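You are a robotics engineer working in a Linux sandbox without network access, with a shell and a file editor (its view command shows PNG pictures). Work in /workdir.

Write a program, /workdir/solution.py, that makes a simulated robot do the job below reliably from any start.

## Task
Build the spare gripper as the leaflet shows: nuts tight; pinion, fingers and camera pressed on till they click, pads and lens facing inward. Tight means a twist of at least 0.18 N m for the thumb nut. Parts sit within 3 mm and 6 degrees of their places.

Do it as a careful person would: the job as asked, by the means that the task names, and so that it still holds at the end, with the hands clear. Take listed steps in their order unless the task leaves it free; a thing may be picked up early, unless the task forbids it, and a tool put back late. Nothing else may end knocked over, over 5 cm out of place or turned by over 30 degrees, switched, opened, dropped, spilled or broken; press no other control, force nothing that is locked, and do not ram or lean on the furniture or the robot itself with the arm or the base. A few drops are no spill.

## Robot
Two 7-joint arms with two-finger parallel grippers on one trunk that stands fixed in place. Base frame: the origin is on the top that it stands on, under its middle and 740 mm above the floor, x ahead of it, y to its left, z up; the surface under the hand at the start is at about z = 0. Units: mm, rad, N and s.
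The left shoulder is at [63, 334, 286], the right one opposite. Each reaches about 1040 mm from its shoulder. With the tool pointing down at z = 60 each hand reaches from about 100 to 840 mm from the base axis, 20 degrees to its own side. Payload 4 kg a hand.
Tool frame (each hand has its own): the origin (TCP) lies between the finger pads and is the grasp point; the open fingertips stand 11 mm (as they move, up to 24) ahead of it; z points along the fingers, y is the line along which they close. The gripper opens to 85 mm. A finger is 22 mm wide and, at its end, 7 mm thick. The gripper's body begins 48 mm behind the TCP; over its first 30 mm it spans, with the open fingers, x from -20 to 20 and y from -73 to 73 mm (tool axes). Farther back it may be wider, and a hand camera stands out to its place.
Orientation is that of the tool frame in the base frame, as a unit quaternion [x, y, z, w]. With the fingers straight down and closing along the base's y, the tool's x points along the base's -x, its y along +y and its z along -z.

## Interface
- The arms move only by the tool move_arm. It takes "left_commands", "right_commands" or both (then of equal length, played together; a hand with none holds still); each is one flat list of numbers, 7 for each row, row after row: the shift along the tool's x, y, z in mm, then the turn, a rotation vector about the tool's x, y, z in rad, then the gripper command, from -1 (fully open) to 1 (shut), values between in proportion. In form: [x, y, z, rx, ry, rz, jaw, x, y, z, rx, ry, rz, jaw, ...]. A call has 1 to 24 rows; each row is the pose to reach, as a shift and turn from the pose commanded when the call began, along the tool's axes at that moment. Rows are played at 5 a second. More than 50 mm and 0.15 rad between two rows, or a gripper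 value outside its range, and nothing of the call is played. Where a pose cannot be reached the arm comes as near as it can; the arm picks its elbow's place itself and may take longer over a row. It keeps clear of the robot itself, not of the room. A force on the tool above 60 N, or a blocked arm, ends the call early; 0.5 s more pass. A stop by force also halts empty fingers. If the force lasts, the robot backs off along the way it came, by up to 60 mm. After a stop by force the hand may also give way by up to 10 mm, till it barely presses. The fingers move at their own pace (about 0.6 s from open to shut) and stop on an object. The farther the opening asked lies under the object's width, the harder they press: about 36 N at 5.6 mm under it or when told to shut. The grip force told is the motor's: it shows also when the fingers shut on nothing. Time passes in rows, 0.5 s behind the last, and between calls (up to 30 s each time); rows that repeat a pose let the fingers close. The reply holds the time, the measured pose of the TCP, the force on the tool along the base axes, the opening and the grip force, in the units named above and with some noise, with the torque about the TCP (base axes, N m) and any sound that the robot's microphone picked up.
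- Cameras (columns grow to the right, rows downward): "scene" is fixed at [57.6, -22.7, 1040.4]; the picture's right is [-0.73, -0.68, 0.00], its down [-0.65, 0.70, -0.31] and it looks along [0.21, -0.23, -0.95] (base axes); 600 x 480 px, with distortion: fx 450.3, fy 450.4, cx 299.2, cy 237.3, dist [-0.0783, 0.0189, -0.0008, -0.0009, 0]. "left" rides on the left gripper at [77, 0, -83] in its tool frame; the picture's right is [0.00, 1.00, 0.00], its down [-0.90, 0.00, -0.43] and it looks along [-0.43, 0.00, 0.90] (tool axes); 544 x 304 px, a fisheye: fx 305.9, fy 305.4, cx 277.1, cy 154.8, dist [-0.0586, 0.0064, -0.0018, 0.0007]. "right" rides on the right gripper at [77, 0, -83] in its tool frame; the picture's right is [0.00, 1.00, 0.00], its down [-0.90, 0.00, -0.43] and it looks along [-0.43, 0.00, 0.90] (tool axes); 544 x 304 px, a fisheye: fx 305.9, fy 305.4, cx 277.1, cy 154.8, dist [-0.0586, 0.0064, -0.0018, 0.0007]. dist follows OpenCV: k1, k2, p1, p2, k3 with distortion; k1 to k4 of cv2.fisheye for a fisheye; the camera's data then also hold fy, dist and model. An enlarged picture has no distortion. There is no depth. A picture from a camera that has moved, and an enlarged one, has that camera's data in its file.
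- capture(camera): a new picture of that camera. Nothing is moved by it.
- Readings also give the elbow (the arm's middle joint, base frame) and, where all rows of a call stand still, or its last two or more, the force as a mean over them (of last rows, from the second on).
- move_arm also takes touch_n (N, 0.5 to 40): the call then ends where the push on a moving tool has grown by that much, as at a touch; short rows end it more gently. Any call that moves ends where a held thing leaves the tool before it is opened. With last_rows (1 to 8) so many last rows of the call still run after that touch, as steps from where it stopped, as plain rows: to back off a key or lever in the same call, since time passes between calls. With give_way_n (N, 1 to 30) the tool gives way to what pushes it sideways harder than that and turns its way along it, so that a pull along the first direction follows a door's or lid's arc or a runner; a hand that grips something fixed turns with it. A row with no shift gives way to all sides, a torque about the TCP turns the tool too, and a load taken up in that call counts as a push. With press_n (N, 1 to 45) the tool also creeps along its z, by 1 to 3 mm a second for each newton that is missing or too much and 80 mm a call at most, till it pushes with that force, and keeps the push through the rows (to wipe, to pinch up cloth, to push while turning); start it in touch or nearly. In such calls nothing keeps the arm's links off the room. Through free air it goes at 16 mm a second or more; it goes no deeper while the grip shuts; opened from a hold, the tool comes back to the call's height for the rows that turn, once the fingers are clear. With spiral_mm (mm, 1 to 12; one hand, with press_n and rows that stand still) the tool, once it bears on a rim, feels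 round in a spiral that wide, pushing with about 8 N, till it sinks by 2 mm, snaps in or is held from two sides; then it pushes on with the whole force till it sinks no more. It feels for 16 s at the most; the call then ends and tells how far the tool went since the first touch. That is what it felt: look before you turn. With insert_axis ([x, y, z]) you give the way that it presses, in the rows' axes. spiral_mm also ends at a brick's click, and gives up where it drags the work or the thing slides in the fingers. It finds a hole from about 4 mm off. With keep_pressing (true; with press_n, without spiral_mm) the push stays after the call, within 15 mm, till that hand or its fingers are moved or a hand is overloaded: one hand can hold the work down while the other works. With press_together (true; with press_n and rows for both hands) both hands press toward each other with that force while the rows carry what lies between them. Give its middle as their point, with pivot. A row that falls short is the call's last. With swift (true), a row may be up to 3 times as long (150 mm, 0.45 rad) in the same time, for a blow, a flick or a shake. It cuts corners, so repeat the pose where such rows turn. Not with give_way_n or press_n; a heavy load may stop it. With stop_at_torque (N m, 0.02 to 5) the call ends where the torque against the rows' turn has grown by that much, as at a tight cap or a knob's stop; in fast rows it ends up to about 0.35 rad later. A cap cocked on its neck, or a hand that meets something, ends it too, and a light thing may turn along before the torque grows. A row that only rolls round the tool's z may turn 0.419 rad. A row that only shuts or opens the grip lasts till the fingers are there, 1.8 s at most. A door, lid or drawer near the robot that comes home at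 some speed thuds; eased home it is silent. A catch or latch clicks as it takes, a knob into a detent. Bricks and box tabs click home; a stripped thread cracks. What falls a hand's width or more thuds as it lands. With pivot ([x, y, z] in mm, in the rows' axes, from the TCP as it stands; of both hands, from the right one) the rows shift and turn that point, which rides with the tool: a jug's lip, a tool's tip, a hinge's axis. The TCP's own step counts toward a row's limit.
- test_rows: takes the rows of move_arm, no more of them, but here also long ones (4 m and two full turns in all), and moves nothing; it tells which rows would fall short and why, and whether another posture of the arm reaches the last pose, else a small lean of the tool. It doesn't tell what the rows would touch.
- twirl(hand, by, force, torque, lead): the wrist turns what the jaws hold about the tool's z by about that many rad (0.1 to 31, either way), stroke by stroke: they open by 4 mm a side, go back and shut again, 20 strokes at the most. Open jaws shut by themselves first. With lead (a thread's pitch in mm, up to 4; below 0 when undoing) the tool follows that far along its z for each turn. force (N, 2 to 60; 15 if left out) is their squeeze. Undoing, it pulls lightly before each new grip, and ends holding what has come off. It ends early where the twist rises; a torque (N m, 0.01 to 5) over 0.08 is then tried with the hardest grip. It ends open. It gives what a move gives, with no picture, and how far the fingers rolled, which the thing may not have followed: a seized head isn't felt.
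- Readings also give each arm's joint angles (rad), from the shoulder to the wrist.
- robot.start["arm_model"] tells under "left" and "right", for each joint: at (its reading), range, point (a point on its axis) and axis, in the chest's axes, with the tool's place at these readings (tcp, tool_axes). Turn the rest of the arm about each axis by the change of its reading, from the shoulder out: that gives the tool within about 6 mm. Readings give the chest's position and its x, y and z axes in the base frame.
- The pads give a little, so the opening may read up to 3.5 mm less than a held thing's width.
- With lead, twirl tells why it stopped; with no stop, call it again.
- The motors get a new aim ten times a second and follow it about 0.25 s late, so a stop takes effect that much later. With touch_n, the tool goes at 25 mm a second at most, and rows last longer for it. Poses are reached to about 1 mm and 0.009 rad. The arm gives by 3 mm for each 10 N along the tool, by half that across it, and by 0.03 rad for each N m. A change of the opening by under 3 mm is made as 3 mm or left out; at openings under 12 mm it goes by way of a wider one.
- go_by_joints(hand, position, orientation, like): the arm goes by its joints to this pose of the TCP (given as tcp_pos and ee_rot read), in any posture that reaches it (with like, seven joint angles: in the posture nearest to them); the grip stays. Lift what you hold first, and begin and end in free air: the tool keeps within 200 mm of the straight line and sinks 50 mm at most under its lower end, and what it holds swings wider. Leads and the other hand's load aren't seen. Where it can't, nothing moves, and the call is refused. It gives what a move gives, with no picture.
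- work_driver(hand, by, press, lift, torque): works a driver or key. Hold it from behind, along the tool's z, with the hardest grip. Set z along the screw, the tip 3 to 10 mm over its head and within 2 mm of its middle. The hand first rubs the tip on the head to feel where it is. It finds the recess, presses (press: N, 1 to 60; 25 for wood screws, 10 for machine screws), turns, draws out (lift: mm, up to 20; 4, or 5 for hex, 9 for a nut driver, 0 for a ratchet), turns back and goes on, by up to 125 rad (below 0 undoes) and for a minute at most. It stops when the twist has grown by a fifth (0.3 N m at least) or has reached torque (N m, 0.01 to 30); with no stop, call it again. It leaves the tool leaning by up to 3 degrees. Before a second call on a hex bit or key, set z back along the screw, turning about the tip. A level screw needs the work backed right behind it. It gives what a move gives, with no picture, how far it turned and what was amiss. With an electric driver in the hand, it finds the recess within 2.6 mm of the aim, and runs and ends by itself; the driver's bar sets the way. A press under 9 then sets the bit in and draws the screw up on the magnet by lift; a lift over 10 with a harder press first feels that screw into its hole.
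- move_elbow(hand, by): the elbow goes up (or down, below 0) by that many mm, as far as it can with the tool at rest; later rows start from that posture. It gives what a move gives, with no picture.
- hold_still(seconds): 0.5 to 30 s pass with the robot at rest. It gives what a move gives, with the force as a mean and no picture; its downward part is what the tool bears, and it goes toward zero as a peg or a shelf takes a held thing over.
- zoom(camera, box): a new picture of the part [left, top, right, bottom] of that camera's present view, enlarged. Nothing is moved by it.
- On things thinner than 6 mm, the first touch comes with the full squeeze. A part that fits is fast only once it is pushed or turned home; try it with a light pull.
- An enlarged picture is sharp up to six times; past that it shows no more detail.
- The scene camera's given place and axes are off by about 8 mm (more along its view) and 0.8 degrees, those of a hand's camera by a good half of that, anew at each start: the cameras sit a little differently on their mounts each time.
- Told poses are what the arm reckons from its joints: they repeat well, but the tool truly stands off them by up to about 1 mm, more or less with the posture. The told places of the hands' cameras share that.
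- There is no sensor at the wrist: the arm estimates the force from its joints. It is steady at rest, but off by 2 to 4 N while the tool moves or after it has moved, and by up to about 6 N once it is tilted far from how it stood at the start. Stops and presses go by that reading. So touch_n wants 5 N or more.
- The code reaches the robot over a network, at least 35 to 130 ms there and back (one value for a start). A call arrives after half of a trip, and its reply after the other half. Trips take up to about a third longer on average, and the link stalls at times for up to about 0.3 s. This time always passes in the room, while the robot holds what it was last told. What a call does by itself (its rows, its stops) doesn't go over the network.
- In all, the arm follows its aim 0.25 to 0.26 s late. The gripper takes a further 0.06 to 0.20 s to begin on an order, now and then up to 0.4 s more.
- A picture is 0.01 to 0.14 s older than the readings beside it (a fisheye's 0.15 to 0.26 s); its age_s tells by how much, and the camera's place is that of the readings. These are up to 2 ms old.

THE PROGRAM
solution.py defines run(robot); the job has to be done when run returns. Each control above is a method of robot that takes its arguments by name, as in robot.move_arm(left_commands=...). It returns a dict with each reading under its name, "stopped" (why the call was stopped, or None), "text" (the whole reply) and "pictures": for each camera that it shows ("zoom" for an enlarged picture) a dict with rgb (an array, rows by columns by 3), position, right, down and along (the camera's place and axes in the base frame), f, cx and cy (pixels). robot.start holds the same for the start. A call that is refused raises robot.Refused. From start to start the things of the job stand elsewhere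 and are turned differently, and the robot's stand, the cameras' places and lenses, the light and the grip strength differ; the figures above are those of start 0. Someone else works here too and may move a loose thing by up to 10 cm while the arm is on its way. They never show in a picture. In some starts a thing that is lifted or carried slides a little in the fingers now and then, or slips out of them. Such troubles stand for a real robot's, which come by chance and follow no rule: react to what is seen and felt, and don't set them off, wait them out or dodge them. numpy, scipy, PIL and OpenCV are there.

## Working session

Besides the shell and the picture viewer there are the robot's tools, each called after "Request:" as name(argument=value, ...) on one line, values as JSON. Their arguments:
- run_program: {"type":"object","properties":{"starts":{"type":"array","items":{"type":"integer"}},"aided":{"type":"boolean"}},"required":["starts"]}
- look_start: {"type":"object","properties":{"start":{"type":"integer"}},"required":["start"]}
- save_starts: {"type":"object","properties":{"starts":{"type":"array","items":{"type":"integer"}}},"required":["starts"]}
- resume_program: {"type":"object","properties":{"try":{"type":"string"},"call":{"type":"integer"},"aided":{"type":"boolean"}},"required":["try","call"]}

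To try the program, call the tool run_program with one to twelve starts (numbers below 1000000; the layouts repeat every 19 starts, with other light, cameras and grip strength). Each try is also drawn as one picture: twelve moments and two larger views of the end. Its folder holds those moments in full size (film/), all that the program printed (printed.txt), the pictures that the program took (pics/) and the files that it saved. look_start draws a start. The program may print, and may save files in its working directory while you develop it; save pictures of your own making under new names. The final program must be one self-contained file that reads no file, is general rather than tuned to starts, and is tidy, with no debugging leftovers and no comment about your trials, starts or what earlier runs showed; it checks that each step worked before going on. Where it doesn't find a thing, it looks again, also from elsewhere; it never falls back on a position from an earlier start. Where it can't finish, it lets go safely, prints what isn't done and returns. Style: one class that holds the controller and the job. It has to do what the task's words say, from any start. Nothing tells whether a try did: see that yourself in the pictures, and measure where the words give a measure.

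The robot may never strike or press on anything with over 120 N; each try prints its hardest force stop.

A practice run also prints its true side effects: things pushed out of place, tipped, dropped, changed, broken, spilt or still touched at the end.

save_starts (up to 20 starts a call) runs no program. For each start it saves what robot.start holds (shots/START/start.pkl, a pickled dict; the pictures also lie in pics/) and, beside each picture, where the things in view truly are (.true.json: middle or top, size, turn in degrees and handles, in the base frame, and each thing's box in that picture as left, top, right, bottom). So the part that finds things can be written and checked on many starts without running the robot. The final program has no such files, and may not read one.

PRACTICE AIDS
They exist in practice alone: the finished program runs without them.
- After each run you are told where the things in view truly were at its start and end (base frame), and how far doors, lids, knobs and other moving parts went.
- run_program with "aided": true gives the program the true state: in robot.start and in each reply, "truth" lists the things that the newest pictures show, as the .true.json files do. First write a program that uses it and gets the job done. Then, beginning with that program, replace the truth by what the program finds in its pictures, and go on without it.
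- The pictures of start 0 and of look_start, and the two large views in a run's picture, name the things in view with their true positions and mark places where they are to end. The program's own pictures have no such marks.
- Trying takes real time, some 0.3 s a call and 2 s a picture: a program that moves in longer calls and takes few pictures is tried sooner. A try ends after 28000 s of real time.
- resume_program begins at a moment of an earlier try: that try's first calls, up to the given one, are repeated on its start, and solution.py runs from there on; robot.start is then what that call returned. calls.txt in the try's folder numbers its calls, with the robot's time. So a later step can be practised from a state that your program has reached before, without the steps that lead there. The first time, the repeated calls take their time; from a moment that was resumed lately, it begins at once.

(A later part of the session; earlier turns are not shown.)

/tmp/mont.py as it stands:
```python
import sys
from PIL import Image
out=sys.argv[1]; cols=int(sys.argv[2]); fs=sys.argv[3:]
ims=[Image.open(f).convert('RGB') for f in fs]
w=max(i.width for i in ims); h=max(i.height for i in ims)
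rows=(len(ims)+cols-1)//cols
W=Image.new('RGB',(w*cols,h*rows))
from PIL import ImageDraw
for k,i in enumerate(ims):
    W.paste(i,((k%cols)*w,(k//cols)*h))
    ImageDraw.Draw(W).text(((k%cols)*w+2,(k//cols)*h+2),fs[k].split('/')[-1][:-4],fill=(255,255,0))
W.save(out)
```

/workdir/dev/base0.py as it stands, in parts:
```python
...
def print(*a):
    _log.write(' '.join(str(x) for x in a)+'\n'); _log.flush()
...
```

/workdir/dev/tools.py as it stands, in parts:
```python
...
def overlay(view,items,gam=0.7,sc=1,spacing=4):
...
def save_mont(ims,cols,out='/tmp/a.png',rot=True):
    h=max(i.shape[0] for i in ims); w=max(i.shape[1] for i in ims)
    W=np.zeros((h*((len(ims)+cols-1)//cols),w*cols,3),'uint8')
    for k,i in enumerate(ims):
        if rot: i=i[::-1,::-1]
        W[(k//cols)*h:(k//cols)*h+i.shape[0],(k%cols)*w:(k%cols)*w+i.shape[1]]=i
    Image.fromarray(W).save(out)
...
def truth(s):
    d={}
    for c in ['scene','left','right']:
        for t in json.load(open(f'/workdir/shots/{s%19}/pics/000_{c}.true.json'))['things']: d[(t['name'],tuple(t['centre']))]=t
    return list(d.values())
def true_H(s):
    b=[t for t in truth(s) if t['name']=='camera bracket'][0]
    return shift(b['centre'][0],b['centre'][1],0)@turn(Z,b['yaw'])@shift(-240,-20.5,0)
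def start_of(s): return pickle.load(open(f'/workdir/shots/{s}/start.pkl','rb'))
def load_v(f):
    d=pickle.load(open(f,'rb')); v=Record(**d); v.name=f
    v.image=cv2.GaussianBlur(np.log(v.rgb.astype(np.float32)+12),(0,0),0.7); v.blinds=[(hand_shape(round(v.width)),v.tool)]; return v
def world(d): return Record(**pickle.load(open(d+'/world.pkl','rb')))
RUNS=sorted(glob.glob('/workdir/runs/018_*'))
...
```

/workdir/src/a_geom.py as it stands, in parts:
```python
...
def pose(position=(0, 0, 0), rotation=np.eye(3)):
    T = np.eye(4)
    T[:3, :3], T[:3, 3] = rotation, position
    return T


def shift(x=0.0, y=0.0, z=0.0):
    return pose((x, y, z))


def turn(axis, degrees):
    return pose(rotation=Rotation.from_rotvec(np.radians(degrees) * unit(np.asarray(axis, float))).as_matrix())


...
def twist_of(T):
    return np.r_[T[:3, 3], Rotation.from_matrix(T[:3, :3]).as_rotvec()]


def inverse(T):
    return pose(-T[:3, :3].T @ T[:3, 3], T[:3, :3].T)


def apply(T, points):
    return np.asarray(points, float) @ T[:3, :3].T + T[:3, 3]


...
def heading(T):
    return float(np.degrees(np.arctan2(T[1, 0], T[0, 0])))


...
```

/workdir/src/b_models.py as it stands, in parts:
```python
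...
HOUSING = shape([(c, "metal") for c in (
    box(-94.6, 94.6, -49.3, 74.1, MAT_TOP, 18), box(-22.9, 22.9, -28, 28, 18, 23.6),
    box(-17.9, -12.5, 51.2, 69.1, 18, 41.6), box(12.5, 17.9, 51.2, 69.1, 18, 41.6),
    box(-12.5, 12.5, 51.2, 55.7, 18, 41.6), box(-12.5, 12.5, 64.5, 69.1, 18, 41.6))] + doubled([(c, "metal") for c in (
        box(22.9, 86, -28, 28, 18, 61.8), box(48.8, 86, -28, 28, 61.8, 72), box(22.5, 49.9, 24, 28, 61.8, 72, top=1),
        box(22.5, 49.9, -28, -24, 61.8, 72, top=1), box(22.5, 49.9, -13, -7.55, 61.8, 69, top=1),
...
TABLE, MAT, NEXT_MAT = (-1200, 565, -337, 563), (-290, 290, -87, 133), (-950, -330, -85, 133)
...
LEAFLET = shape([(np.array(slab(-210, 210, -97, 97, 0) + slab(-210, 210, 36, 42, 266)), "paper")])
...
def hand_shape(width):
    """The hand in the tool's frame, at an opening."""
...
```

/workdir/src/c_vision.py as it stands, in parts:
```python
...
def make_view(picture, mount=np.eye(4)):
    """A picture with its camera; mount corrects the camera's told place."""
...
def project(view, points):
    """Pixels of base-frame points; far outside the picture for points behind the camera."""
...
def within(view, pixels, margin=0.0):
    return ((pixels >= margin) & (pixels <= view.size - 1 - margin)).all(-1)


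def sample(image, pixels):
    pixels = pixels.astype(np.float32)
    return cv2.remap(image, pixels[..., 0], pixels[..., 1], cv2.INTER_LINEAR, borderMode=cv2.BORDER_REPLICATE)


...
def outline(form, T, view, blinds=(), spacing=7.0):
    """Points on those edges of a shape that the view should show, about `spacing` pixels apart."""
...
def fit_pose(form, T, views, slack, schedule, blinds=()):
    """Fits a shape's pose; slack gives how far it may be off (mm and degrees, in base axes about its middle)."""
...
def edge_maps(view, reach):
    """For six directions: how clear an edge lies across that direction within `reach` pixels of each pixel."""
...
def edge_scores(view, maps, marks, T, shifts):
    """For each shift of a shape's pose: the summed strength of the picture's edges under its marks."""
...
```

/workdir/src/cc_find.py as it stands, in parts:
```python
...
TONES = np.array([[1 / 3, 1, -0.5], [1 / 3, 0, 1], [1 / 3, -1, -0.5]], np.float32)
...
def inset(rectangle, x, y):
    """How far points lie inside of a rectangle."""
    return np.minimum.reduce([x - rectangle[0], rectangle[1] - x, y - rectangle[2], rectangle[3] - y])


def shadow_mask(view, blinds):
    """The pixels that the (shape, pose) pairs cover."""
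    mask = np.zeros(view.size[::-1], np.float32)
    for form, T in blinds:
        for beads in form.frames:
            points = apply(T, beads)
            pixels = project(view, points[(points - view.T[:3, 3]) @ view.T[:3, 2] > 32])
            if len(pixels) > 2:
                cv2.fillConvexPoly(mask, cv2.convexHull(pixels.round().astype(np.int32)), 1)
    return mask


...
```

```bash
cd /workdir && cat dev/tools.py dev/t_rec.py dev/mont.py; ls runs shots/0 shots/0/pics; cat shots/0/pics/000_scene.true.json | head -c 3000
```

```text
import json,glob,sys,os,re
from PIL import Image
def load_src(*names):
    g={}
    for n in names: exec(compile(open('/workdir/src/'+n+'.py').read(),n,'exec'),g)
    return {k:v for k,v in g.items() if not k.startswith('__')}
globals().update(load_src('a_geom','b_models','c_vision','cc_find','d_arm','e_job'))
np.set_printoptions(precision=2,suppress=True,linewidth=200)
def load_pic(f):
    d=json.load(open(f[:-4]+'.json')); d['rgb']=np.array(Image.open(f).convert('RGB')); return d
def load_view(f,mount=np.eye(4)):
    v=make_view(load_pic(f),mount); v.name=f; return v
def overlay(view,items,gam=0.7,sc=1,spacing=4):
    im=(255*(view.rgb/255.)**gam).astype('uint8')
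    if sc!=1: im=cv2.resize(im,None,fx=sc,fy=sc,interpolation=cv2.INTER_CUBIC)
    for form,T in items:
        m=outline(form,T,view,spacing=spacing)
        if not len(m.points): continue
        f=find_edges(view,m,T,4); miss,tr=match(f,np.zeros(len(m.points)),2.0)
        for p,t in zip(f.pixels,tr):
            q=np.round((p+.5)*sc-.5).astype(int); im[q[1],q[0]]=(0,255,0) if t>.35 else (255,0,0)
            im[q[1],q[0]+1]=im[q[1],q[0]]
    return im
def save_mont(ims,cols,out='/tmp/a.png',rot=True):
    h=max(i.shape[0] for i in ims); w=max(i.shape[1] for i in ims)
    W=np.zeros((h*((len(ims)+cols-1)//cols),w*cols,3),'uint8')
    for k,i in enumerate(ims):
        if rot: i=i[::-1,::-1]
        W[(k//cols)*h:(k//cols)*h+i.shape[0],(k%cols)*w:(k%cols)*w+i.shape[1]]=i
    Image.fromarray(W).save(out)
def fit_dims(build,dims,free,groups,schedule,verbose=True,dsig=1.5,jit=0.4):
    """groups: list of Record(T, views, mount(6), slack(6), mslack) ; per-view jitter of the camera position"""
    dims=dict(dims); d0=dict(dims)
    for g in groups:
        for v in g.views:
            if not hasattr(v,'jit'): v.jit=np.zeros(3)
    for width in schedule:
        form=shape(build(Record(**dims)))
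        dc=[]
        for k in free:
            c=np.concatenate([c for c,_ in build(Record(**{**dims,k:dims[k]+1e-3}))]); dc.append((c-form.corners)/1e-3)
        n=len(free)+sum(12+3*len(g.views) for g in groups); S=[]; o=len(free)
        stiff=np.zeros(n); cur=np.zeros(n); stiff[:o]=1/dsig**2; cur[:o]=[dims[k]-d0[k] for k in free]
        for g in groups:
            stiff[o:o+6]=1/(np.array(g.slack)*np.r_[1,1,1,[np.pi/180]*3])**2
            stiff[o+6:o+12]=1/(np.array([g.ms*4]*3+[g.ms*0.008]*3))**2; cur[o+6:o+12]=g.mount-getattr(g,'mount0',0)
            for j,v in enumerate(g.views):
                v.T=shift(*v.jit)@v.told@twist(g.mount); jo=o+12+3*j
                stiff[jo:jo+3]=1/jit**2; cur[jo:jo+3]=v.jit
                sc=v.f[0]/np.linalg.norm(apply(g.T,form.middle)-v.T[:3,3])
                m=outline(form,g.T,v,spacing=5)
                if len(m.points)<5: continue
                f=find_edges(v,m,g.T,int(np.clip(width*sc*1.5,4,60)))
                J=np.zeros((len(m.points),n),np.float32); e=form.edges[m.edge]
                pr=lambda T,P:((project(v,apply(T,P))-f.pixels)*f.normal).sum(1)
                for i in range(len(free)):
                    J[:,i]=pr(g.T,m.points+1e-3*(dc[i][e[:,0]]*(1-m.part[:,None])+dc[i][e[:,1]]*m.part[:,None]))/1e-3
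                mid=shift(*g.T[:3,3])
                for i,d in enumerate(1e-4*np.eye(6)):
                    J[:,o+i]=pr(mid@twist(d)@inverse(mid)@g.T,m.points)/1e-4
                    if i<3: J[:,jo+i]=-J[:,o+i]
                for i,d in enumerate(1e-4*np.eye(6)):
                    v.T=shift(*v.jit)@v.told@twist(g.mount+d); J[:,o+6+i]=pr(g.T,m.points)/1e-4
                v.T=shift(*v.jit)@v.told@twist(g.mount)
                S.append((f,J,max(width*sc,1.6)))
            o+=12+3*len(g.views)
        ch=np.zeros(n)
        for nar in (1,1,.8,.6,.5):
            Hh=np.diag(stiff); b=-stiff*(cur+ch); met=[]
            for f,J,sp in S:
                miss,tr=match(f,J@ch,sp*nar); w=tr/(sp*nar)**2/4; c=np.flatnonzero(np.abs(J).max(0)>0); Jc=J[:,c]
                Hh[np.ix_(c,c)]+=(Jc.T*w)@Jc; b[c]+=Jc.T@(w*miss); met.append(np.sqrt(match(f,J@ch,max(sp,2))[1]))
            ch+=np.linalg.solve(Hh,b)
        for i,k in enumerate(free): dims[k]+=ch[i]
        o=len(free)
        for g in groups:
            mid=shift(*g.T[:3,3]); g.T=mid@twist(ch[o:o+6])@inverse(mid)@g.T; g.mount=g.mount+ch[o+6:o+12]
            for j,v in enumerate(g.views):
                v.jit=v.jit+ch[o+12+3*j:o+15+3*j]; v.T=shift(*v.jit)@v.told@twist(g.mount)
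            o+=12+3*len(g.views)
    if verbose:
        sd=np.sqrt(np.diag(np.linalg.inv(Hh)))
        print('share %.2f'%np.concatenate(met).mean(),' '.join('%s=%.2f%s'%(k,dims[k],'?' if sd[i]>.25 else '') for i,k in enumerate(free)))
        for g in groups: print('  T',g.T[:3,3],np.degrees(Rotation.from_matrix(g.T[:3,:3]).as_euler('xyz')),'mount',g.mount[:3],np.degrees(g.mount[3:]),'jit',np.std([v.jit for v in g.views],0))
    return dims
def ortho(view,T,xr,yr,res,step=20,gam=0.5):
    xs=np.arange(xr[0],xr[1],res); ys=np.arange(yr[0],yr[1],res)
    P=np.stack(np.meshgrid(xs,ys),-1); P=apply(T,np.concatenate([P,np.zeros_like(P[...,:1])],-1))
    px=project(view,P); im=sample((255*(view.rgb/255.)**gam).astype('uint8'),px); im[~within(view,px)]=0; g=im.copy()
    for x in range(int(np.ceil(xr[0]/step))*step,xr[1],step):
        u=int((x-xr[0])/res); g[:,u]=(255,255,0); cv2.putText(im,str(x),(u+1,10),0,.3,(255,0,0))
    for y in range(int(np.ceil(yr[0]/step))*step,yr[1],step):
        u=int((y-yr[0])/res); g[u]=(255,255,0); cv2.putText(im,str(y),(1,u-1),0,.3,(255,0,0))
    return (im*.75+g*.25).astype('uint8')
import pickle
def truth(s):
    d={}
    for c in ['scene','left','right']:
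        for t in json.load(open(f'/workdir/shots/{s%19}/pics/000_{c}.true.json'))['things']: d[(t['name'],tuple(t['centre']))]=t
    return list(d.values())
def true_H(s):
    b=[t for t in truth(s) if t['name']=='camera bracket'][0]
    return shift(b['centre'][0],b['centre'][1],0)@turn(Z,b['yaw'])@shift(-240,-20.5,0)
def start_of(s): return pickle.load(open(f'/workdir/shots/{s}/start.pkl','rb'))
def load_v(f):
    d=pickle.load(open(f,'rb')); v=Record(**d); v.name=f
    v.image=cv2.GaussianBlur(np.log(v.rgb.astype(np.float32)+12),(0,0),0.7); v.blinds=[(hand_shape(round(v.width)),v.tool)]; return v
def world(d): return Record(**pickle.load(open(d+'/world.pkl','rb')))
RUNS=sorted(glob.glob('/workdir/runs/018_*'))

def prep(v,W):
    B=[(f,W.H) for f in FITTINGS[:6]]+[(HOUSING,W.H)]
    v.mask=shadow_mask(v,v.blinds+B); v.table=np.zeros(3)
    eye=v.T[:3,3]; a=v.T[:3,:3]@np.r_[(v.size/2-v.centre)/v.f,1]; c=apply(inverse(W.H),eye-a*eye[2]/a[2])
    top=top_view(v,W.H,c,eye[2]*300/v.f[0],4); v.table=table_tone(top,v.table); return B
exec(open('/workdir/dev/tools.py').read())
import time
P=pickle.load(open('/workdir/dev/poses.pkl','rb')); rng=np.random.default_rng(0)
names=sys.argv[1].split(','); nv=int(sys.argv[2]); bad=[]
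for name in names:
  k=KINDS[name]; res=[]; t0=time.time()
  for n,fs,T,sh,t in P.values():
    if n!=name: continue
    W=world(os.path.dirname(fs[0])); V=[load_v(f) for f in fs[:nv]]
    for v in V: B=prep(v,W)
    near=apply(T,k.form.middle)+rng.normal(size=3)*[6,6,0]; near[2]=3
    R=recognise(k,V,W.H,near,25,B)
    if not R: res.append('none'); bad.append((V,k,T)); continue
    r=R[0]; Q=nearest_alike(k,r.T,T); d=np.linalg.norm(apply(Q,k.form.middle)-apply(T,k.form.middle)); a=gap(Q,T)[1]
    ok=d<(1.5 if nv>1 else 6) and a<(4 if nv>1 else 12) or r.share>sh+.05
    res.append('%s%.2f/%.2f'%('' if ok else '[%s %.0f %.0f]'%(fs[0].split('start')[1][:6],d,a),r.share,merit(R[1])/merit(r) if len(R)>1 else 0))
    if not ok: bad.append((V,k,r.T))
  print(name,'%.1fs'%((time.time()-t0)/len(res)),*res)
if bad: save_mont([cv2.resize(overlay(V[0],[(k.look,T)]),None,fx=.6,fy=.6,interpolation=cv2.INTER_AREA) for V,k,T in bad[:8]],4)
import sys, numpy as np
from PIL import Image, ImageDraw
a=sys.argv[1:]; rot=0; gam=1; sc=1
while a[0].startswith('-'):
    if a[0]=='-r': rot=180; a=a[1:]
    elif a[0]=='-g': gam=float(a[1]); a=a[2:]
    elif a[0]=='-s': sc=float(a[1]); a=a[2:]
out=a[0]; cols=int(a[1]); fs=a[2:]
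ims=[Image.open(f).convert('RGB').rotate(rot) for f in fs]
if gam!=1: ims=[Image.fromarray((255*(np.asarray(i)/255.)**gam).astype('uint8')) for i in ims]
if sc!=1: ims=[i.resize((int(i.width*sc),int(i.height*sc)),Image.LANCZOS) for i in ims]
w=max(i.width for i in ims); h=max(i.height for i in ims)
rows=(len(ims)+cols-1)//cols
W=Image.new('RGB',(w*cols,h*rows))
for k,i in enumerate(ims):
    W.paste(i,((k%cols)*w,(k//cols)*h))
    ImageDraw.Draw(W).text(((k%cols)*w+2,(k//cols)*h+2),fs[k].split('/')[-1][:-4],fill=(255,255,0))
W.save(out)
runs:
002_start3
003_start1
004_start1
005_start1
006_start14
006_start16
006_start4
006_start8
007_start16
008_start1
009_start1
010_start1
011_start1
012_start1
013_start1
014_start1
015_start1
016_start1
017_start0
017_start1
017_start16
017_start3
018_start19
018_start20
018_start21
018_start22
018_start23
018_start24
018_start27
018_start28
018_start30
018_start31

shots/0:
pics
start.pkl

shots/0/pics:
000_left.json
000_left.png
000_left.true.json
000_right.json
000_right.png
000_right.true.json
000_scene.json
000_scene.png
000_scene.true.json
{"time_s": 0.0, "things": [{"name": "servo motor", "centre": [138.0, -155.0, 26.0], "size": [44.0, 30.0, 46.0], "yaw": -90.0, "tilt": 16, "foot_top_z": [0.0, 53.0], "box": [297, 305, 322, 330]}, {"name": "toothed rack", "centre": [440.0, -404.0, 16.0], "size": [84.0, 30.0, 32.0], "yaw": -98.0, "tilt": 0, "foot_top_z": [0.0, 32.0], "box": [273, 157, 307, 179]}, {"name": "toothed rack", "centre": [387.0, -90.0, 20.0], "size": [84.0, 30.0, 32.0], "yaw": 56.0, "tilt": 5, "foot_top_z": [0.0, 40.0], "box": [196, 255, 233, 269]}, {"name": "slotted cover", "centre": [337.0, -360.0, 21.0], "size": [172.0, 56.0, 5.0], "yaw": -90.0, "tilt": 0, "foot_top_z": [18.0, 23.0], "box": [275, 170, 340, 232]}, {"name":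 "camera bracket", "centre": [257.0, -410.0, 47.0], "size": [24.0, 8.0, 75.0], "yaw": -90.0, "tilt": 0, "foot_top_z": [9.0, 84.0], "box": [342, 194, 353, 211]}, {"name": "thumb nut", "centre": [101.0, 81.0, 8.0], "size": [26.0, 26.0, 16.0], "yaw": -44.0, "tilt": 0, "foot_top_z": [0.0, 16.0], "box": [241, 402, 254, 416]}, {"name": "gripper finger", "centre": [191.0, -482.0, 13.0], "size": [23.0, 22.0, 68.0], "yaw": -150.0, "tilt": 86, "foot_top_z": [0.0, 27.0], "box": [380, 192, 391, 220]}, {"name": "thumb nut", "centre": [69.0, -137.0, 8.0], "size": [26.0, 26.0, 16.0], "yaw": -160.0, "tilt": 0, "foot_top_z": [0.0, 16.0], "box": [321, 339, 333, 351]}, {"name": "gripper finger", "centre": [265.0, -324.0, 16.0], "size": [23.0, 22.0, 68.0], "yaw": 143.0, "tilt": 92, "foot_top_z": [4.0, 29.0], "box": [305, 222, 335, 237]}, {"name": "brass pinion", "centre": [378.0, 61.0, 9.0], "size": [26.0, 26.0, 9.0], "yaw": 134.0, "tilt": 20, "foot_top_z": [-2.0, 19.0], "box": [163, 308, 176, 320]}, {"name": "wrist camera", "centre": [424.0, -261.0, 15.0], "size": [38.0, 29.0, 30.0], "yaw": -161.0, "tilt": 0, "foot_top_z": [0.0, 30.0], "box": [245, 195, 264, 214]}, {"name": "gripper leaflet", "centre": [586.0, -92.0, 133.0], "size": [420.0, 193.0, 265.0], "yaw": -97.0, "tilt": 0, "foot_top_z": [0.0, 265.0], "box": [31, 85, 251, 294]}, {"name": "small peg board", "centre": [262.0, 191.0, 79.0], "size": [196.0, 140.0, 7.0], "yaw": 180.0, "tilt": 90, "foot_top_z": [9.0, 149.0], "box": [108, 355, 190, 432]}, {"name": "gripper housing", "centre": [249.0, -170.0, 47.0], "size": [190.0, 125.0, 81.0], "yaw": -90.0, "tilt": 0, "foot_top_z": [6.0, 87.0], "box": [232, 235, 327, 328]}]}
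```

View /workdir/start0/pics/000_scene.png

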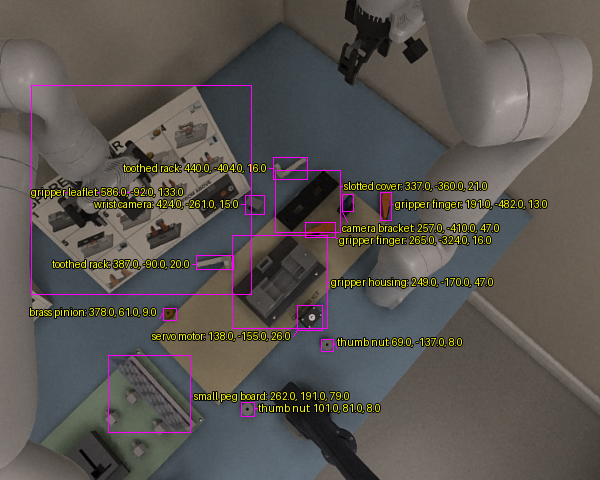

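```bash
cd /workdir && python dev/mont.py -s 0.55 -g 0.7 /tmp/a.png 5 $(for i in $(seq 0 18); do echo shots/$i/pics/000_scene.png; done)
```

```text
(no output)
```

View /tmp/a.png

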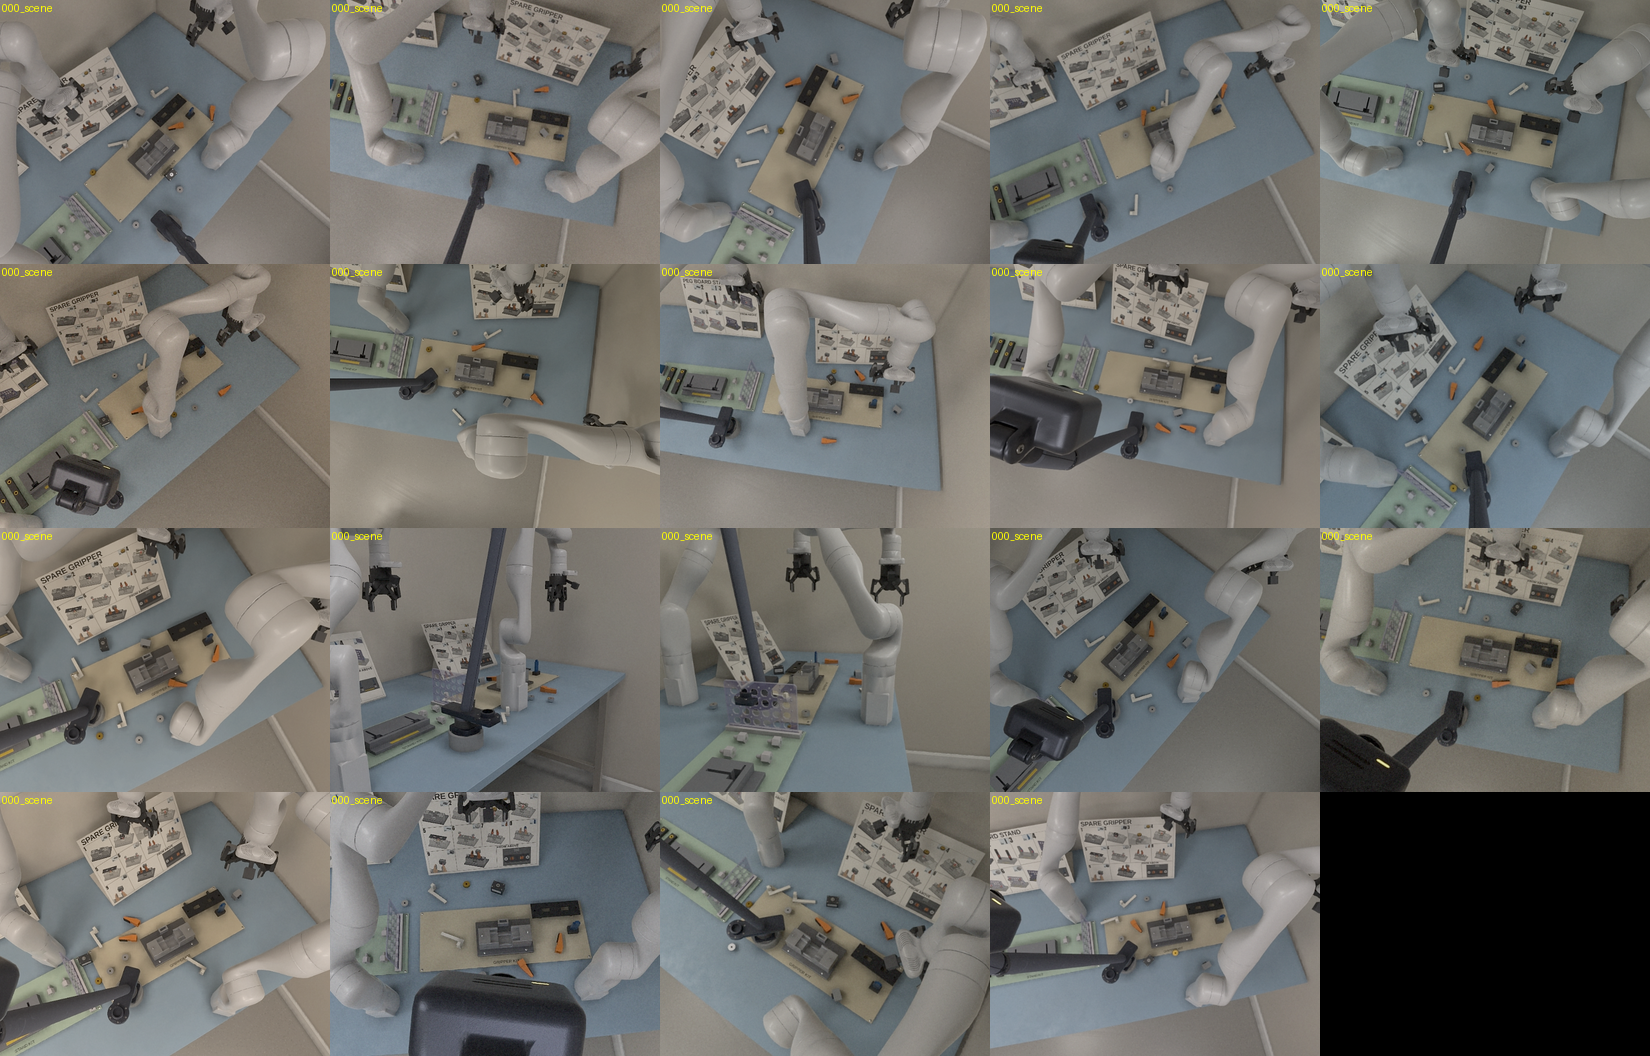

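```bash
cd /workdir && python dev/mont.py -s 0.4 -g 0.7 /tmp/a.png 8 $(for i in $(seq 0 18); do echo shots/$i/pics/000_left.png shots/$i/pics/000_right.png; done); cat > /tmp/t.py <<'E'
exec(open('/workdir/dev/tools.py').read())
for s in range(19):
    S=start_of(s); H=true_H(s); 
    print(s,'H',H[:2,3].round(),round(heading(H)),'L',np.round(S['left_tcp_pos']),'R',np.round(S['right_tcp_pos']),'sc',np.round(S['pictures']['scene']['position']), [np.round(np.array(S['arm_model'][h]['point'][0])[:2]) for h in ('left','right')])
E
python /tmp/t.py
```

```text
0 H [ 236. -170.] -90 L [458. -38. 371.] R [ 347. -518.  368.] sc [  58.  -23. 1040.] [array([ 60., 330.]), array([  60., -330.])]
1 H [236. -70.] -90 L [538.  76. 296.] R [ 446. -436.  331.] sc [  83.  -52. 1060.] [array([ 60., 330.]), array([  60., -330.])]
2 H [217. -95.] -45 L [459. -26. 361.] R [ 416. -470.  321.] sc [  13.  -62. 1054.] [array([ 60., 330.]), array([  60., -330.])]
3 H [ 186. -420.] -90 L [459. -26. 371.] R [ 208. -781.  302.] sc [-148. -193. 1408.] [array([ 60., 330.]), array([  60., -330.])]
4 H [236. -70.] -90 L [448. 105. 270.] R [ 382. -257.  348.] sc [ 172.  -57. 1029.] [array([ 60., 330.]), array([  60., -330.])]
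5 H [ 186. -470.] -90 L [459. -40. 371.] R [  62. -676.  371.] sc [-277.  -95. 1379.] [array([ 60., 330.]), array([  60., -330.])]
6 H [217. -95.] -45 L [459. -28. 371.] R [ 400. -545.  371.] sc [ 171. -296. 1106.] [array([ 60., 330.]), array([  60., -330.])]
7 H [ 186. -420.] -90 L [454. -76. 371.] R [ 168. -663.  331.] sc [-270. -497. 1086.] [array([ 60., 330.]), array([  60., -330.])]
8 H [236. -70.] -90 L [458. -39. 371.] R [ 427. -455.  369.] sc [-166. -122. 1061.] [array([ 60., 330.]), array([  60., -330.])]
9 H [217. -95.] -45 L [357. 119. 360.] R [ 470. -273.  292.] sc [-69. -12. 964.] [array([ 60., 330.]), array([  60., -330.])]
10 H [ 217. -165.] -45 L [537. -86. 282.] R [ 426. -561.  303.] sc [   2. -270. 1033.] [array([ 60., 330.]), array([  60., -330.])]
11 H [ 186. -520.] -90 L [455. -68. 371.] R [  62. -676.  348.] sc [-580.  620.  443.] [array([ 60., 330.]), array([  60., -330.])]
12 H [270. -64.] 0 L [459.  -3. 371.] R [ 402. -366.  316.] sc [-633. -309.  369.] [array([ 60., 330.]), array([  60., -330.])]
13 H [217. -95.] -45 L [457. -44. 371.] R [ 386. -566.  352.] sc [-167. -177. 1331.] [array([ 60., 330.]), array([  60., -330.])]
14 H [236. -70.] -90 L [452. -86. 312.] R [ 376. -497.  285.] sc [ -62. -129. 1077.] [array([ 60., 330.]), array([  60., -330.])]
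15 H [217. -95.] -45 L [452.  84. 324.] R [ 375. -265.  349.] sc [-117. -164. 1006.] [array([ 60., 330.]), array([  60., -330.])]
16 H [236. -70.] -90 L [458. -33. 372.] R [ 355. -518.  338.] sc [-136.  -17. 1051.] [array([ 60., 330.]), array([  60., -330.])]
17 H [146. -95.] -45 L [450.  94. 285.] R [ 373. -269.  320.] sc [ 140. -393.  981.] [array([ 60., 330.]), array([  60., -330.])]
18 H [217. -95.] -45 L [535.  94. 265.] R [ 469. -452.  356.] sc [ -94. -208. 1049.] [array([ 60., 330.]), array([  60., -330.])]
```

View /tmp/a.png

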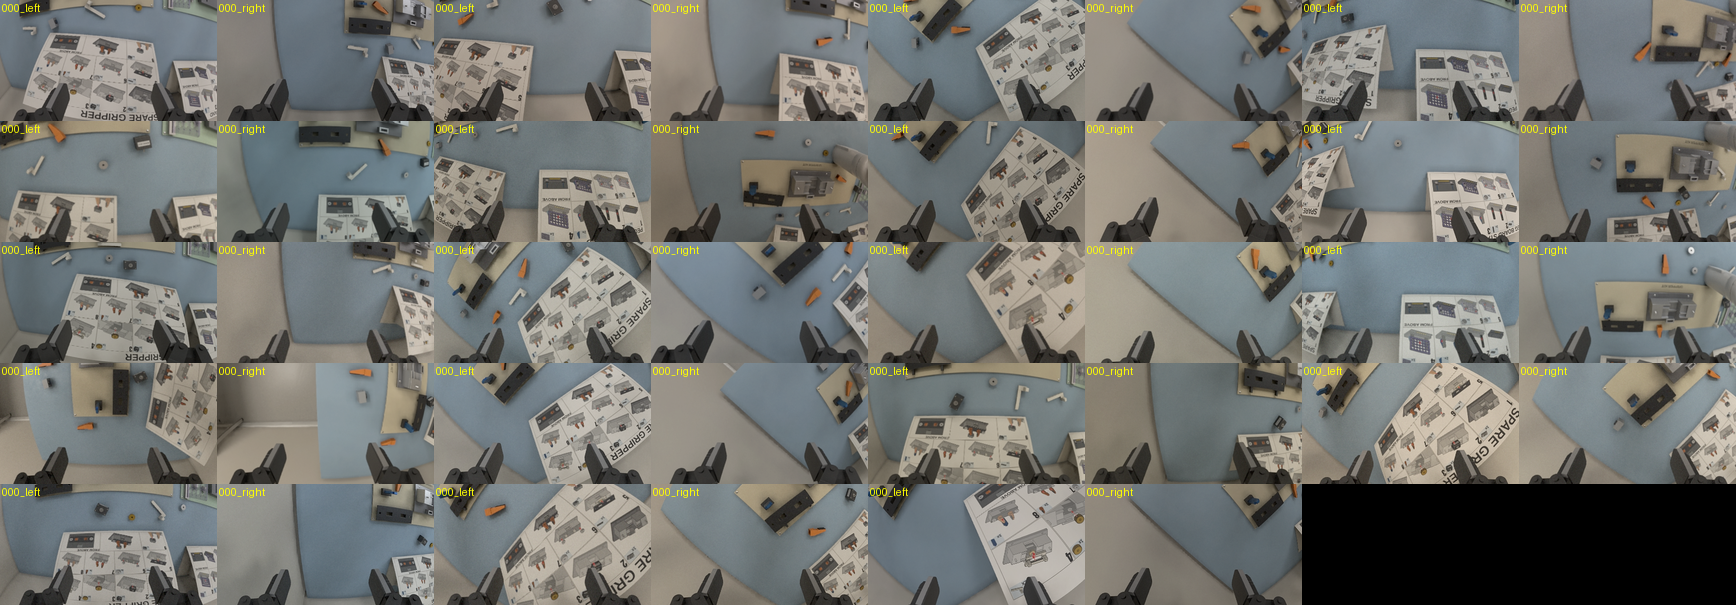

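```bash
cd /workdir && python - <<'E'
import re
p='src/cc_find.py'; s=open(p).read()
new='''def bluest(view):
    """The tone of the bare table: that of the coolest large patch of a picture."""
    tones = cv2.resize(view.image, None, fx=1 / 6, fy=1 / 6, interpolation=cv2.INTER_AREA).reshape(-1, 3) @ TONES
    return np.median(tones[tones[:, 1] < np.percentile(tones[:, 1], 5) + 0.1], 0)


def tones_at(view, points):
    """Lightness, warmth and greenness at rows of points; not a number where the picture doesn't show them."""
    pixels = project(view, points)
    tones = sample(cv2.GaussianBlur(view.image, (0, 0), 1.5), pixels) @ TONES - bluest(view)
    return np.moveaxis(np.where(within(view, pixels)[..., None], tones, np.nan), -1, 0)


def find_bench(views):
    """The housing's frame, roughly, from where the pictures show the table and the two mats."""
    ground = np.dstack([*np.meshgrid(*[np.arange(-1600, 1601, 10)] * 2), np.zeros((321, 321))])
    colours = 0
    for view in views:
        light, warmth, green = tones_at(view, ground)
        colours = colours + np.dstack([np.abs(warmth) < 0.09, (np.abs(warmth - 0.49) < 0.12) & (green < 0.1) & (light > -0.4),
                                       (np.abs(warmth - 0.26) < 0.14) & (green > 0.1)]).astype(np.float32)
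    best = Record(score=-np.inf)
    for yaw in np.arange(0, 360, 2.5):
        x, y, _ = np.moveaxis(apply(turn(Z, -yaw), ground[80:-80, 80:-80]), -1, 0)
        layout = np.select([inset(area, x, y)[..., None] > 0 for area in (MAT, NEXT_MAT, TABLE)],
                           np.array([(-3, 3, -1), (-3, -1, 3), (1, -2, -1)]), np.array((-2, 0, -1)))
        scores = cv2.matchTemplate(np.minimum(colours, 1), layout.astype(np.float32), cv2.TM_CCORR)
        if scores.max() > best.score:
            best = Record(score=scores.max(), T=shift(*ground[80:-80, 80:-80].reshape(-1, 3)[scores.argmax()]) @ turn(Z, yaw))
    return best.T


def find_housing(view, frame, blinds):
    """Fits the housing to a picture, searching round a rough pose."""
    scale = view.f[0] / np.linalg.norm(frame[:3, 3] - view.T[:3, 3])
    edges, shifts, fits = edge_maps(view, 2.5 * scale), np.mgrid[-60:61:3, -60:61:3, 0:1].reshape(3, -1).T, []
    for yaw in range(-6, 7, 2):
        T = frame @ turn(Z, yaw)
        scores = edge_scores(view, edges, outline(HOUSING, T, view, blinds, 5 * scale), T, shifts)
        fits.append(fit_pose(HOUSING, shift(*shifts[scores.argmax()]) @ T, [view], [5, 5, 1, 0.1, 0.1, 2], (4, 2, 1), blinds))
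    return max(fits, key=merit)


def find_leaflet(views, frame):
    """Fits the leaflet that stands behind the kit, beginning where paper borders best on bare table."""
    up = np.linspace(0.05, 0.6, 8)[:, None] * [0, 133, 266] - [0, 97, 0]
    border = np.r_[np.linspace((-195, -97, 0), (195, -97, 0), 20), up - 210 * X, up + 210 * X]
    outward = np.repeat([-Y, -X, X], (20, 8, 8), 0)
    poses = np.array([frame @ shift(x, y) @ turn(Z, yaw) for x in range(-200, 231, 12) for y in range(280, 481, 12)
                      for yaw in range(-20, 21, 4)])
    scores = 0
    for view in views:
        bare = [np.abs(tones_at(view, (border + side * outward) @ poses[:, :3, :3].transpose(0, 2, 1)
                                + poses[:, None, :3, 3])[1]) for side in (9, -9)]
        scores = scores + ((bare[0] < 0.1) & (bare[1] > 0.14)).sum(1)
    return fit_pose(LEAFLET, poses[scores.argmax()], views, [12, 12, 0.1, 0.1, 0.1, 4], (12, 6, 3, 2))


def shadow_mask('''
s=s.replace('def shadow_mask(',new,1); open(p,'w').write(s)
E
cat > dev/t_bench.py <<'E'
exec(open('/workdir/dev/tools.py').read())
import time
def tw(T): s=twist_of(T); return np.r_[s[:3],np.degrees(s[3:])]
for s in range(19):
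    S=start_of(s); H=true_H(s); V=[make_view(S['pictures'][c]) for c in ('scene','left','right')]
    t=time.time(); T=find_bench(V); T1=find_bench(V[:1]); T2=find_bench(V[1:])
    print(s,*[tw(inverse(H)@x)[[0,1,5]].round() for x in (T,T1,T2)],'%.1f'%((time.time()-t)/3))
E
python dev/t_bench.py
```

```text
0 [-10.  -6.  -0.] [-10.   4.  -0.] [ 0. -6. -0.] 1.1
1 [ 0.  4. -0.] [ 0.  4. -0.] [ 0.  4. -0.] 1.1
2 [-1.  6. -0.] [-1.  6. -0.] [-1.  6. -2.] 1.1
3 [  0. -16.  -0.] [-10. -16.  -0.] [  0. -16.  -0.] 1.1
4 [-10.   4.  -0.] [ 0.  4. -0.] [-10.   4.  -0.] 1.1
5 [20.  4. -0.] [40. 14. -0.] [-10.   4.  -0.] 1.2
6 [-8. 13. -0.] [-22.  13.  -0.] [-1. -8. -0.] 1.1
7 [  0. -16.  -0.] [  0. -16.  -0.] [-10.   4.  -0.] 1.1
8 [10.  4. -0.] [10.  4. -0.] [ 0.  4. -0.] 1.1
9 [-1.  6. -0.] [-8. 13. -0.] [13.  6. -2.] 1.1
10 [-1. 20. -2.] [13. 34. -0.] [-1.  6. -0.] 1.1
11 [-10.  -6.  -0.] [  0. -16.  -0.] [-10.   4.  -0.] 1.1
12 [ 0. -6.  0.] [30.  4.  0.] [ 0. -6.  0.] 1.1
13 [ 6. 13. -2.] [20. 27. -0.] [-1.  6. -2.] 1.1
14 [ 0. 14. -0.] [ 0. 14. -0.] [ 0.  4. -0.] 1.1
15 [-1.  6. -0.] [-1.  6. -0.] [ 6. 13. -2.] 1.1
16 [10. 14. -0.] [10. 14. -0.] [ 0.  4. -0.] 1.1
17 [-7. 13. -0.] [-7. 13. -0.] [-0.  6. -0.] 1.1
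18 [-1. -8. -0.] [-15.  -8.  -0.] [ 6. 13. -0.] 1.1
```

```bash
cd /workdir && cat > dev/t_leaf.py <<'E'
exec(open('/workdir/dev/tools.py').read())
import time
def tw(T): s=twist_of(T); return np.r_[s[:3],np.degrees(s[3:])]
rng=np.random.default_rng(0)
for d in RUNS:
    W=world(d); s=int(d.split('start')[1]); S=pickle.load(open(d+'/start.pkl','rb')); out=[]
    for k in (1,4):
        if not os.path.exists(d+'/s%d_wide.v'%k): continue
        v=load_v(d+'/s%d_wide.v'%k); t=time.time()
        f=find_housing(v,W.H@shift(*rng.normal(size=2)*18)@turn(Z,rng.normal()*2),[])
        out+=[tw(inverse(W.H)@f.T)[[0,1,2,5]].round(1),'%.2f %.0f'%(f.share,f.length)]
    L=[t for t in truth(s) if t['name']=='gripper leaflet'][0]; TL=shift(*L['centre'][:2])@turn(Z,L['yaw'])
    V=[make_view(S['pictures'][h]) for h in ('left','right')]
    for v,h in zip(V,('left','right')):
        tool=pose(S[h+'_tcp_pos'],Rotation.from_quat(S[h+'_ee_rot']).as_matrix()); v.T=tool@W.mount[h]; v.blinds=[(hand_shape(85),tool)]
    t=time.time(); f=find_leaflet(V,W.H); out+=['L',tw(inverse(TL)@f.T)[[0,1,5]].round(),'%.2f %.0f'%(f.share,f.length)]
    V+=[load_v(x) for x in glob.glob(d+'/s[345]_wide.v')]
    f=find_leaflet(V,W.H); out+=[tw(inverse(TL)@f.T)[[0,1,5]].round(),'%.2f %.0f'%(f.share,f.length),'%.1fs'%(time.time()-t)]
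    print(s,*out)
E
python dev/t_leaf.py
```

```text
19 [0.  3.3 0.1 2.2] 0.70 2358 [-0.7  0.8  0.1 -0.1] 0.85 2854 L [ 2.  2. -0.] 0.62 1735 [ 2.  1. -0.] 0.72 3205 0.6s
20 [-0.4  0.2  0.1  0.2] 0.81 2063 [ 0.1 -0.5 -0.1  0.1] 0.79 2956 L [-1.  4. -0.] 0.82 1798 [-0.  3. -0.] 0.86 2822 0.6s
21 [-1.8  0.7  0.5 -0.2] 0.81 2178 [ 0.1  0.7 -0.1  0.1] 0.83 2849 L [-2. -4.  1.] 0.54 1037 [-0.  2. -0.] 0.71 1973 0.6s
22 [0.9 0.9 0.1 0. ] 0.86 2120 [ 0.4  0.4 -0.5 -0.1] 0.86 2631 L [ 0. -3. -0.] 0.69 1777 [7. 3. 0.] 0.69 3020 0.6s
23 [-0.7 -0.3  0.4 -0.1] 0.78 2119 [ 1.1 -0.5  0.2  0.1] 0.82 2160 L [ 1.  2. -0.] 0.83 1819 [1. 2. 0.] 0.85 2574 0.6sTraceback (most recent call last):
  File "/workdir/dev/t_leaf.py", line 12, in <module>
    L=[t for t in truth(s) if t['name']=='gripper leaflet'][0]; TL=shift(*L['centre'][:2])@turn(Z,L['yaw'])
      ~~~~~~~~~~~~~~~~~~~~~~~~~~~~~~~~~~~~~~~~~~~~~~~~~~~~~^^^
IndexError: list index out of range
```

```bash
cd /workdir && sed -i "s/L=\[t for t in truth(s) if t\['name'\]=='gripper leaflet'\]\[0\]/L=[t for t in truth(s)+sum([load_v(x).truth or [] for x in glob.glob(d+'\/s*_wide.v')],[]) if t['name']=='gripper leaflet'][0]/" dev/t_leaf.py && python dev/t_leaf.py | tail -5
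cat > /tmp/t.py <<'E'
exec(open('/workdir/dev/tools.py').read())
d=RUNS[0]; W=world(d); v=load_v(d+'/s1_wide.v'); f=find_housing(v,W.H,[])
v2=load_v(RUNS[3]+'/s4_wide.v'); W2=world(RUNS[3]); g=find_leaflet([v2],W2.H)
save_mont([overlay(v,[(HOUSING,f.T)],sc=2),overlay(v2,[(LEAFLET,g.T)],sc=2)],2,rot=False)
E
python /tmp/t.py
```

```text
24 [-0.5  0.3  0.7 -0.2] 0.83 2061 [ 0.1  0.8  0.4 -0.1] 0.83 2332 L [-12.   4.   0.] 0.70 702 [2. 5. 0.] 0.79 2510 0.6s
27 [-1.3  1.   0.1  0. ] 0.79 2062 [-0.6  1.3 -0.1 -0.3] 0.78 3016 L [2. 2. 0.] 0.80 1293 [0. 2. 0.] 0.83 2681 0.7s
28 [-1.1 -0.2  0.4 -0.2] 0.84 2048 [-1.2  0.  -0.  -0.2] 0.83 2884 L [ 2.  2. -0.] 0.79 1464 [0. 2. 0.] 0.85 2413 0.7s
30 [-1.8 -0.3  0.3 -0.5] 0.80 2084 [-0.4 -2.1  0.1  0. ] 0.81 2773 L [-1.  0.  0.] 0.74 1484 [-1.  0.  0.] 0.76 2212 0.7s
31 [ 0.9 -1.5 -0.1 -0.2] 0.80 2656 [ 0.1  0.2 -0.3 -0.1] 0.84 2654 L [-0.  4. -0.] 0.86 999 [0. 2. 0.] 0.87 2416 0.7s
```

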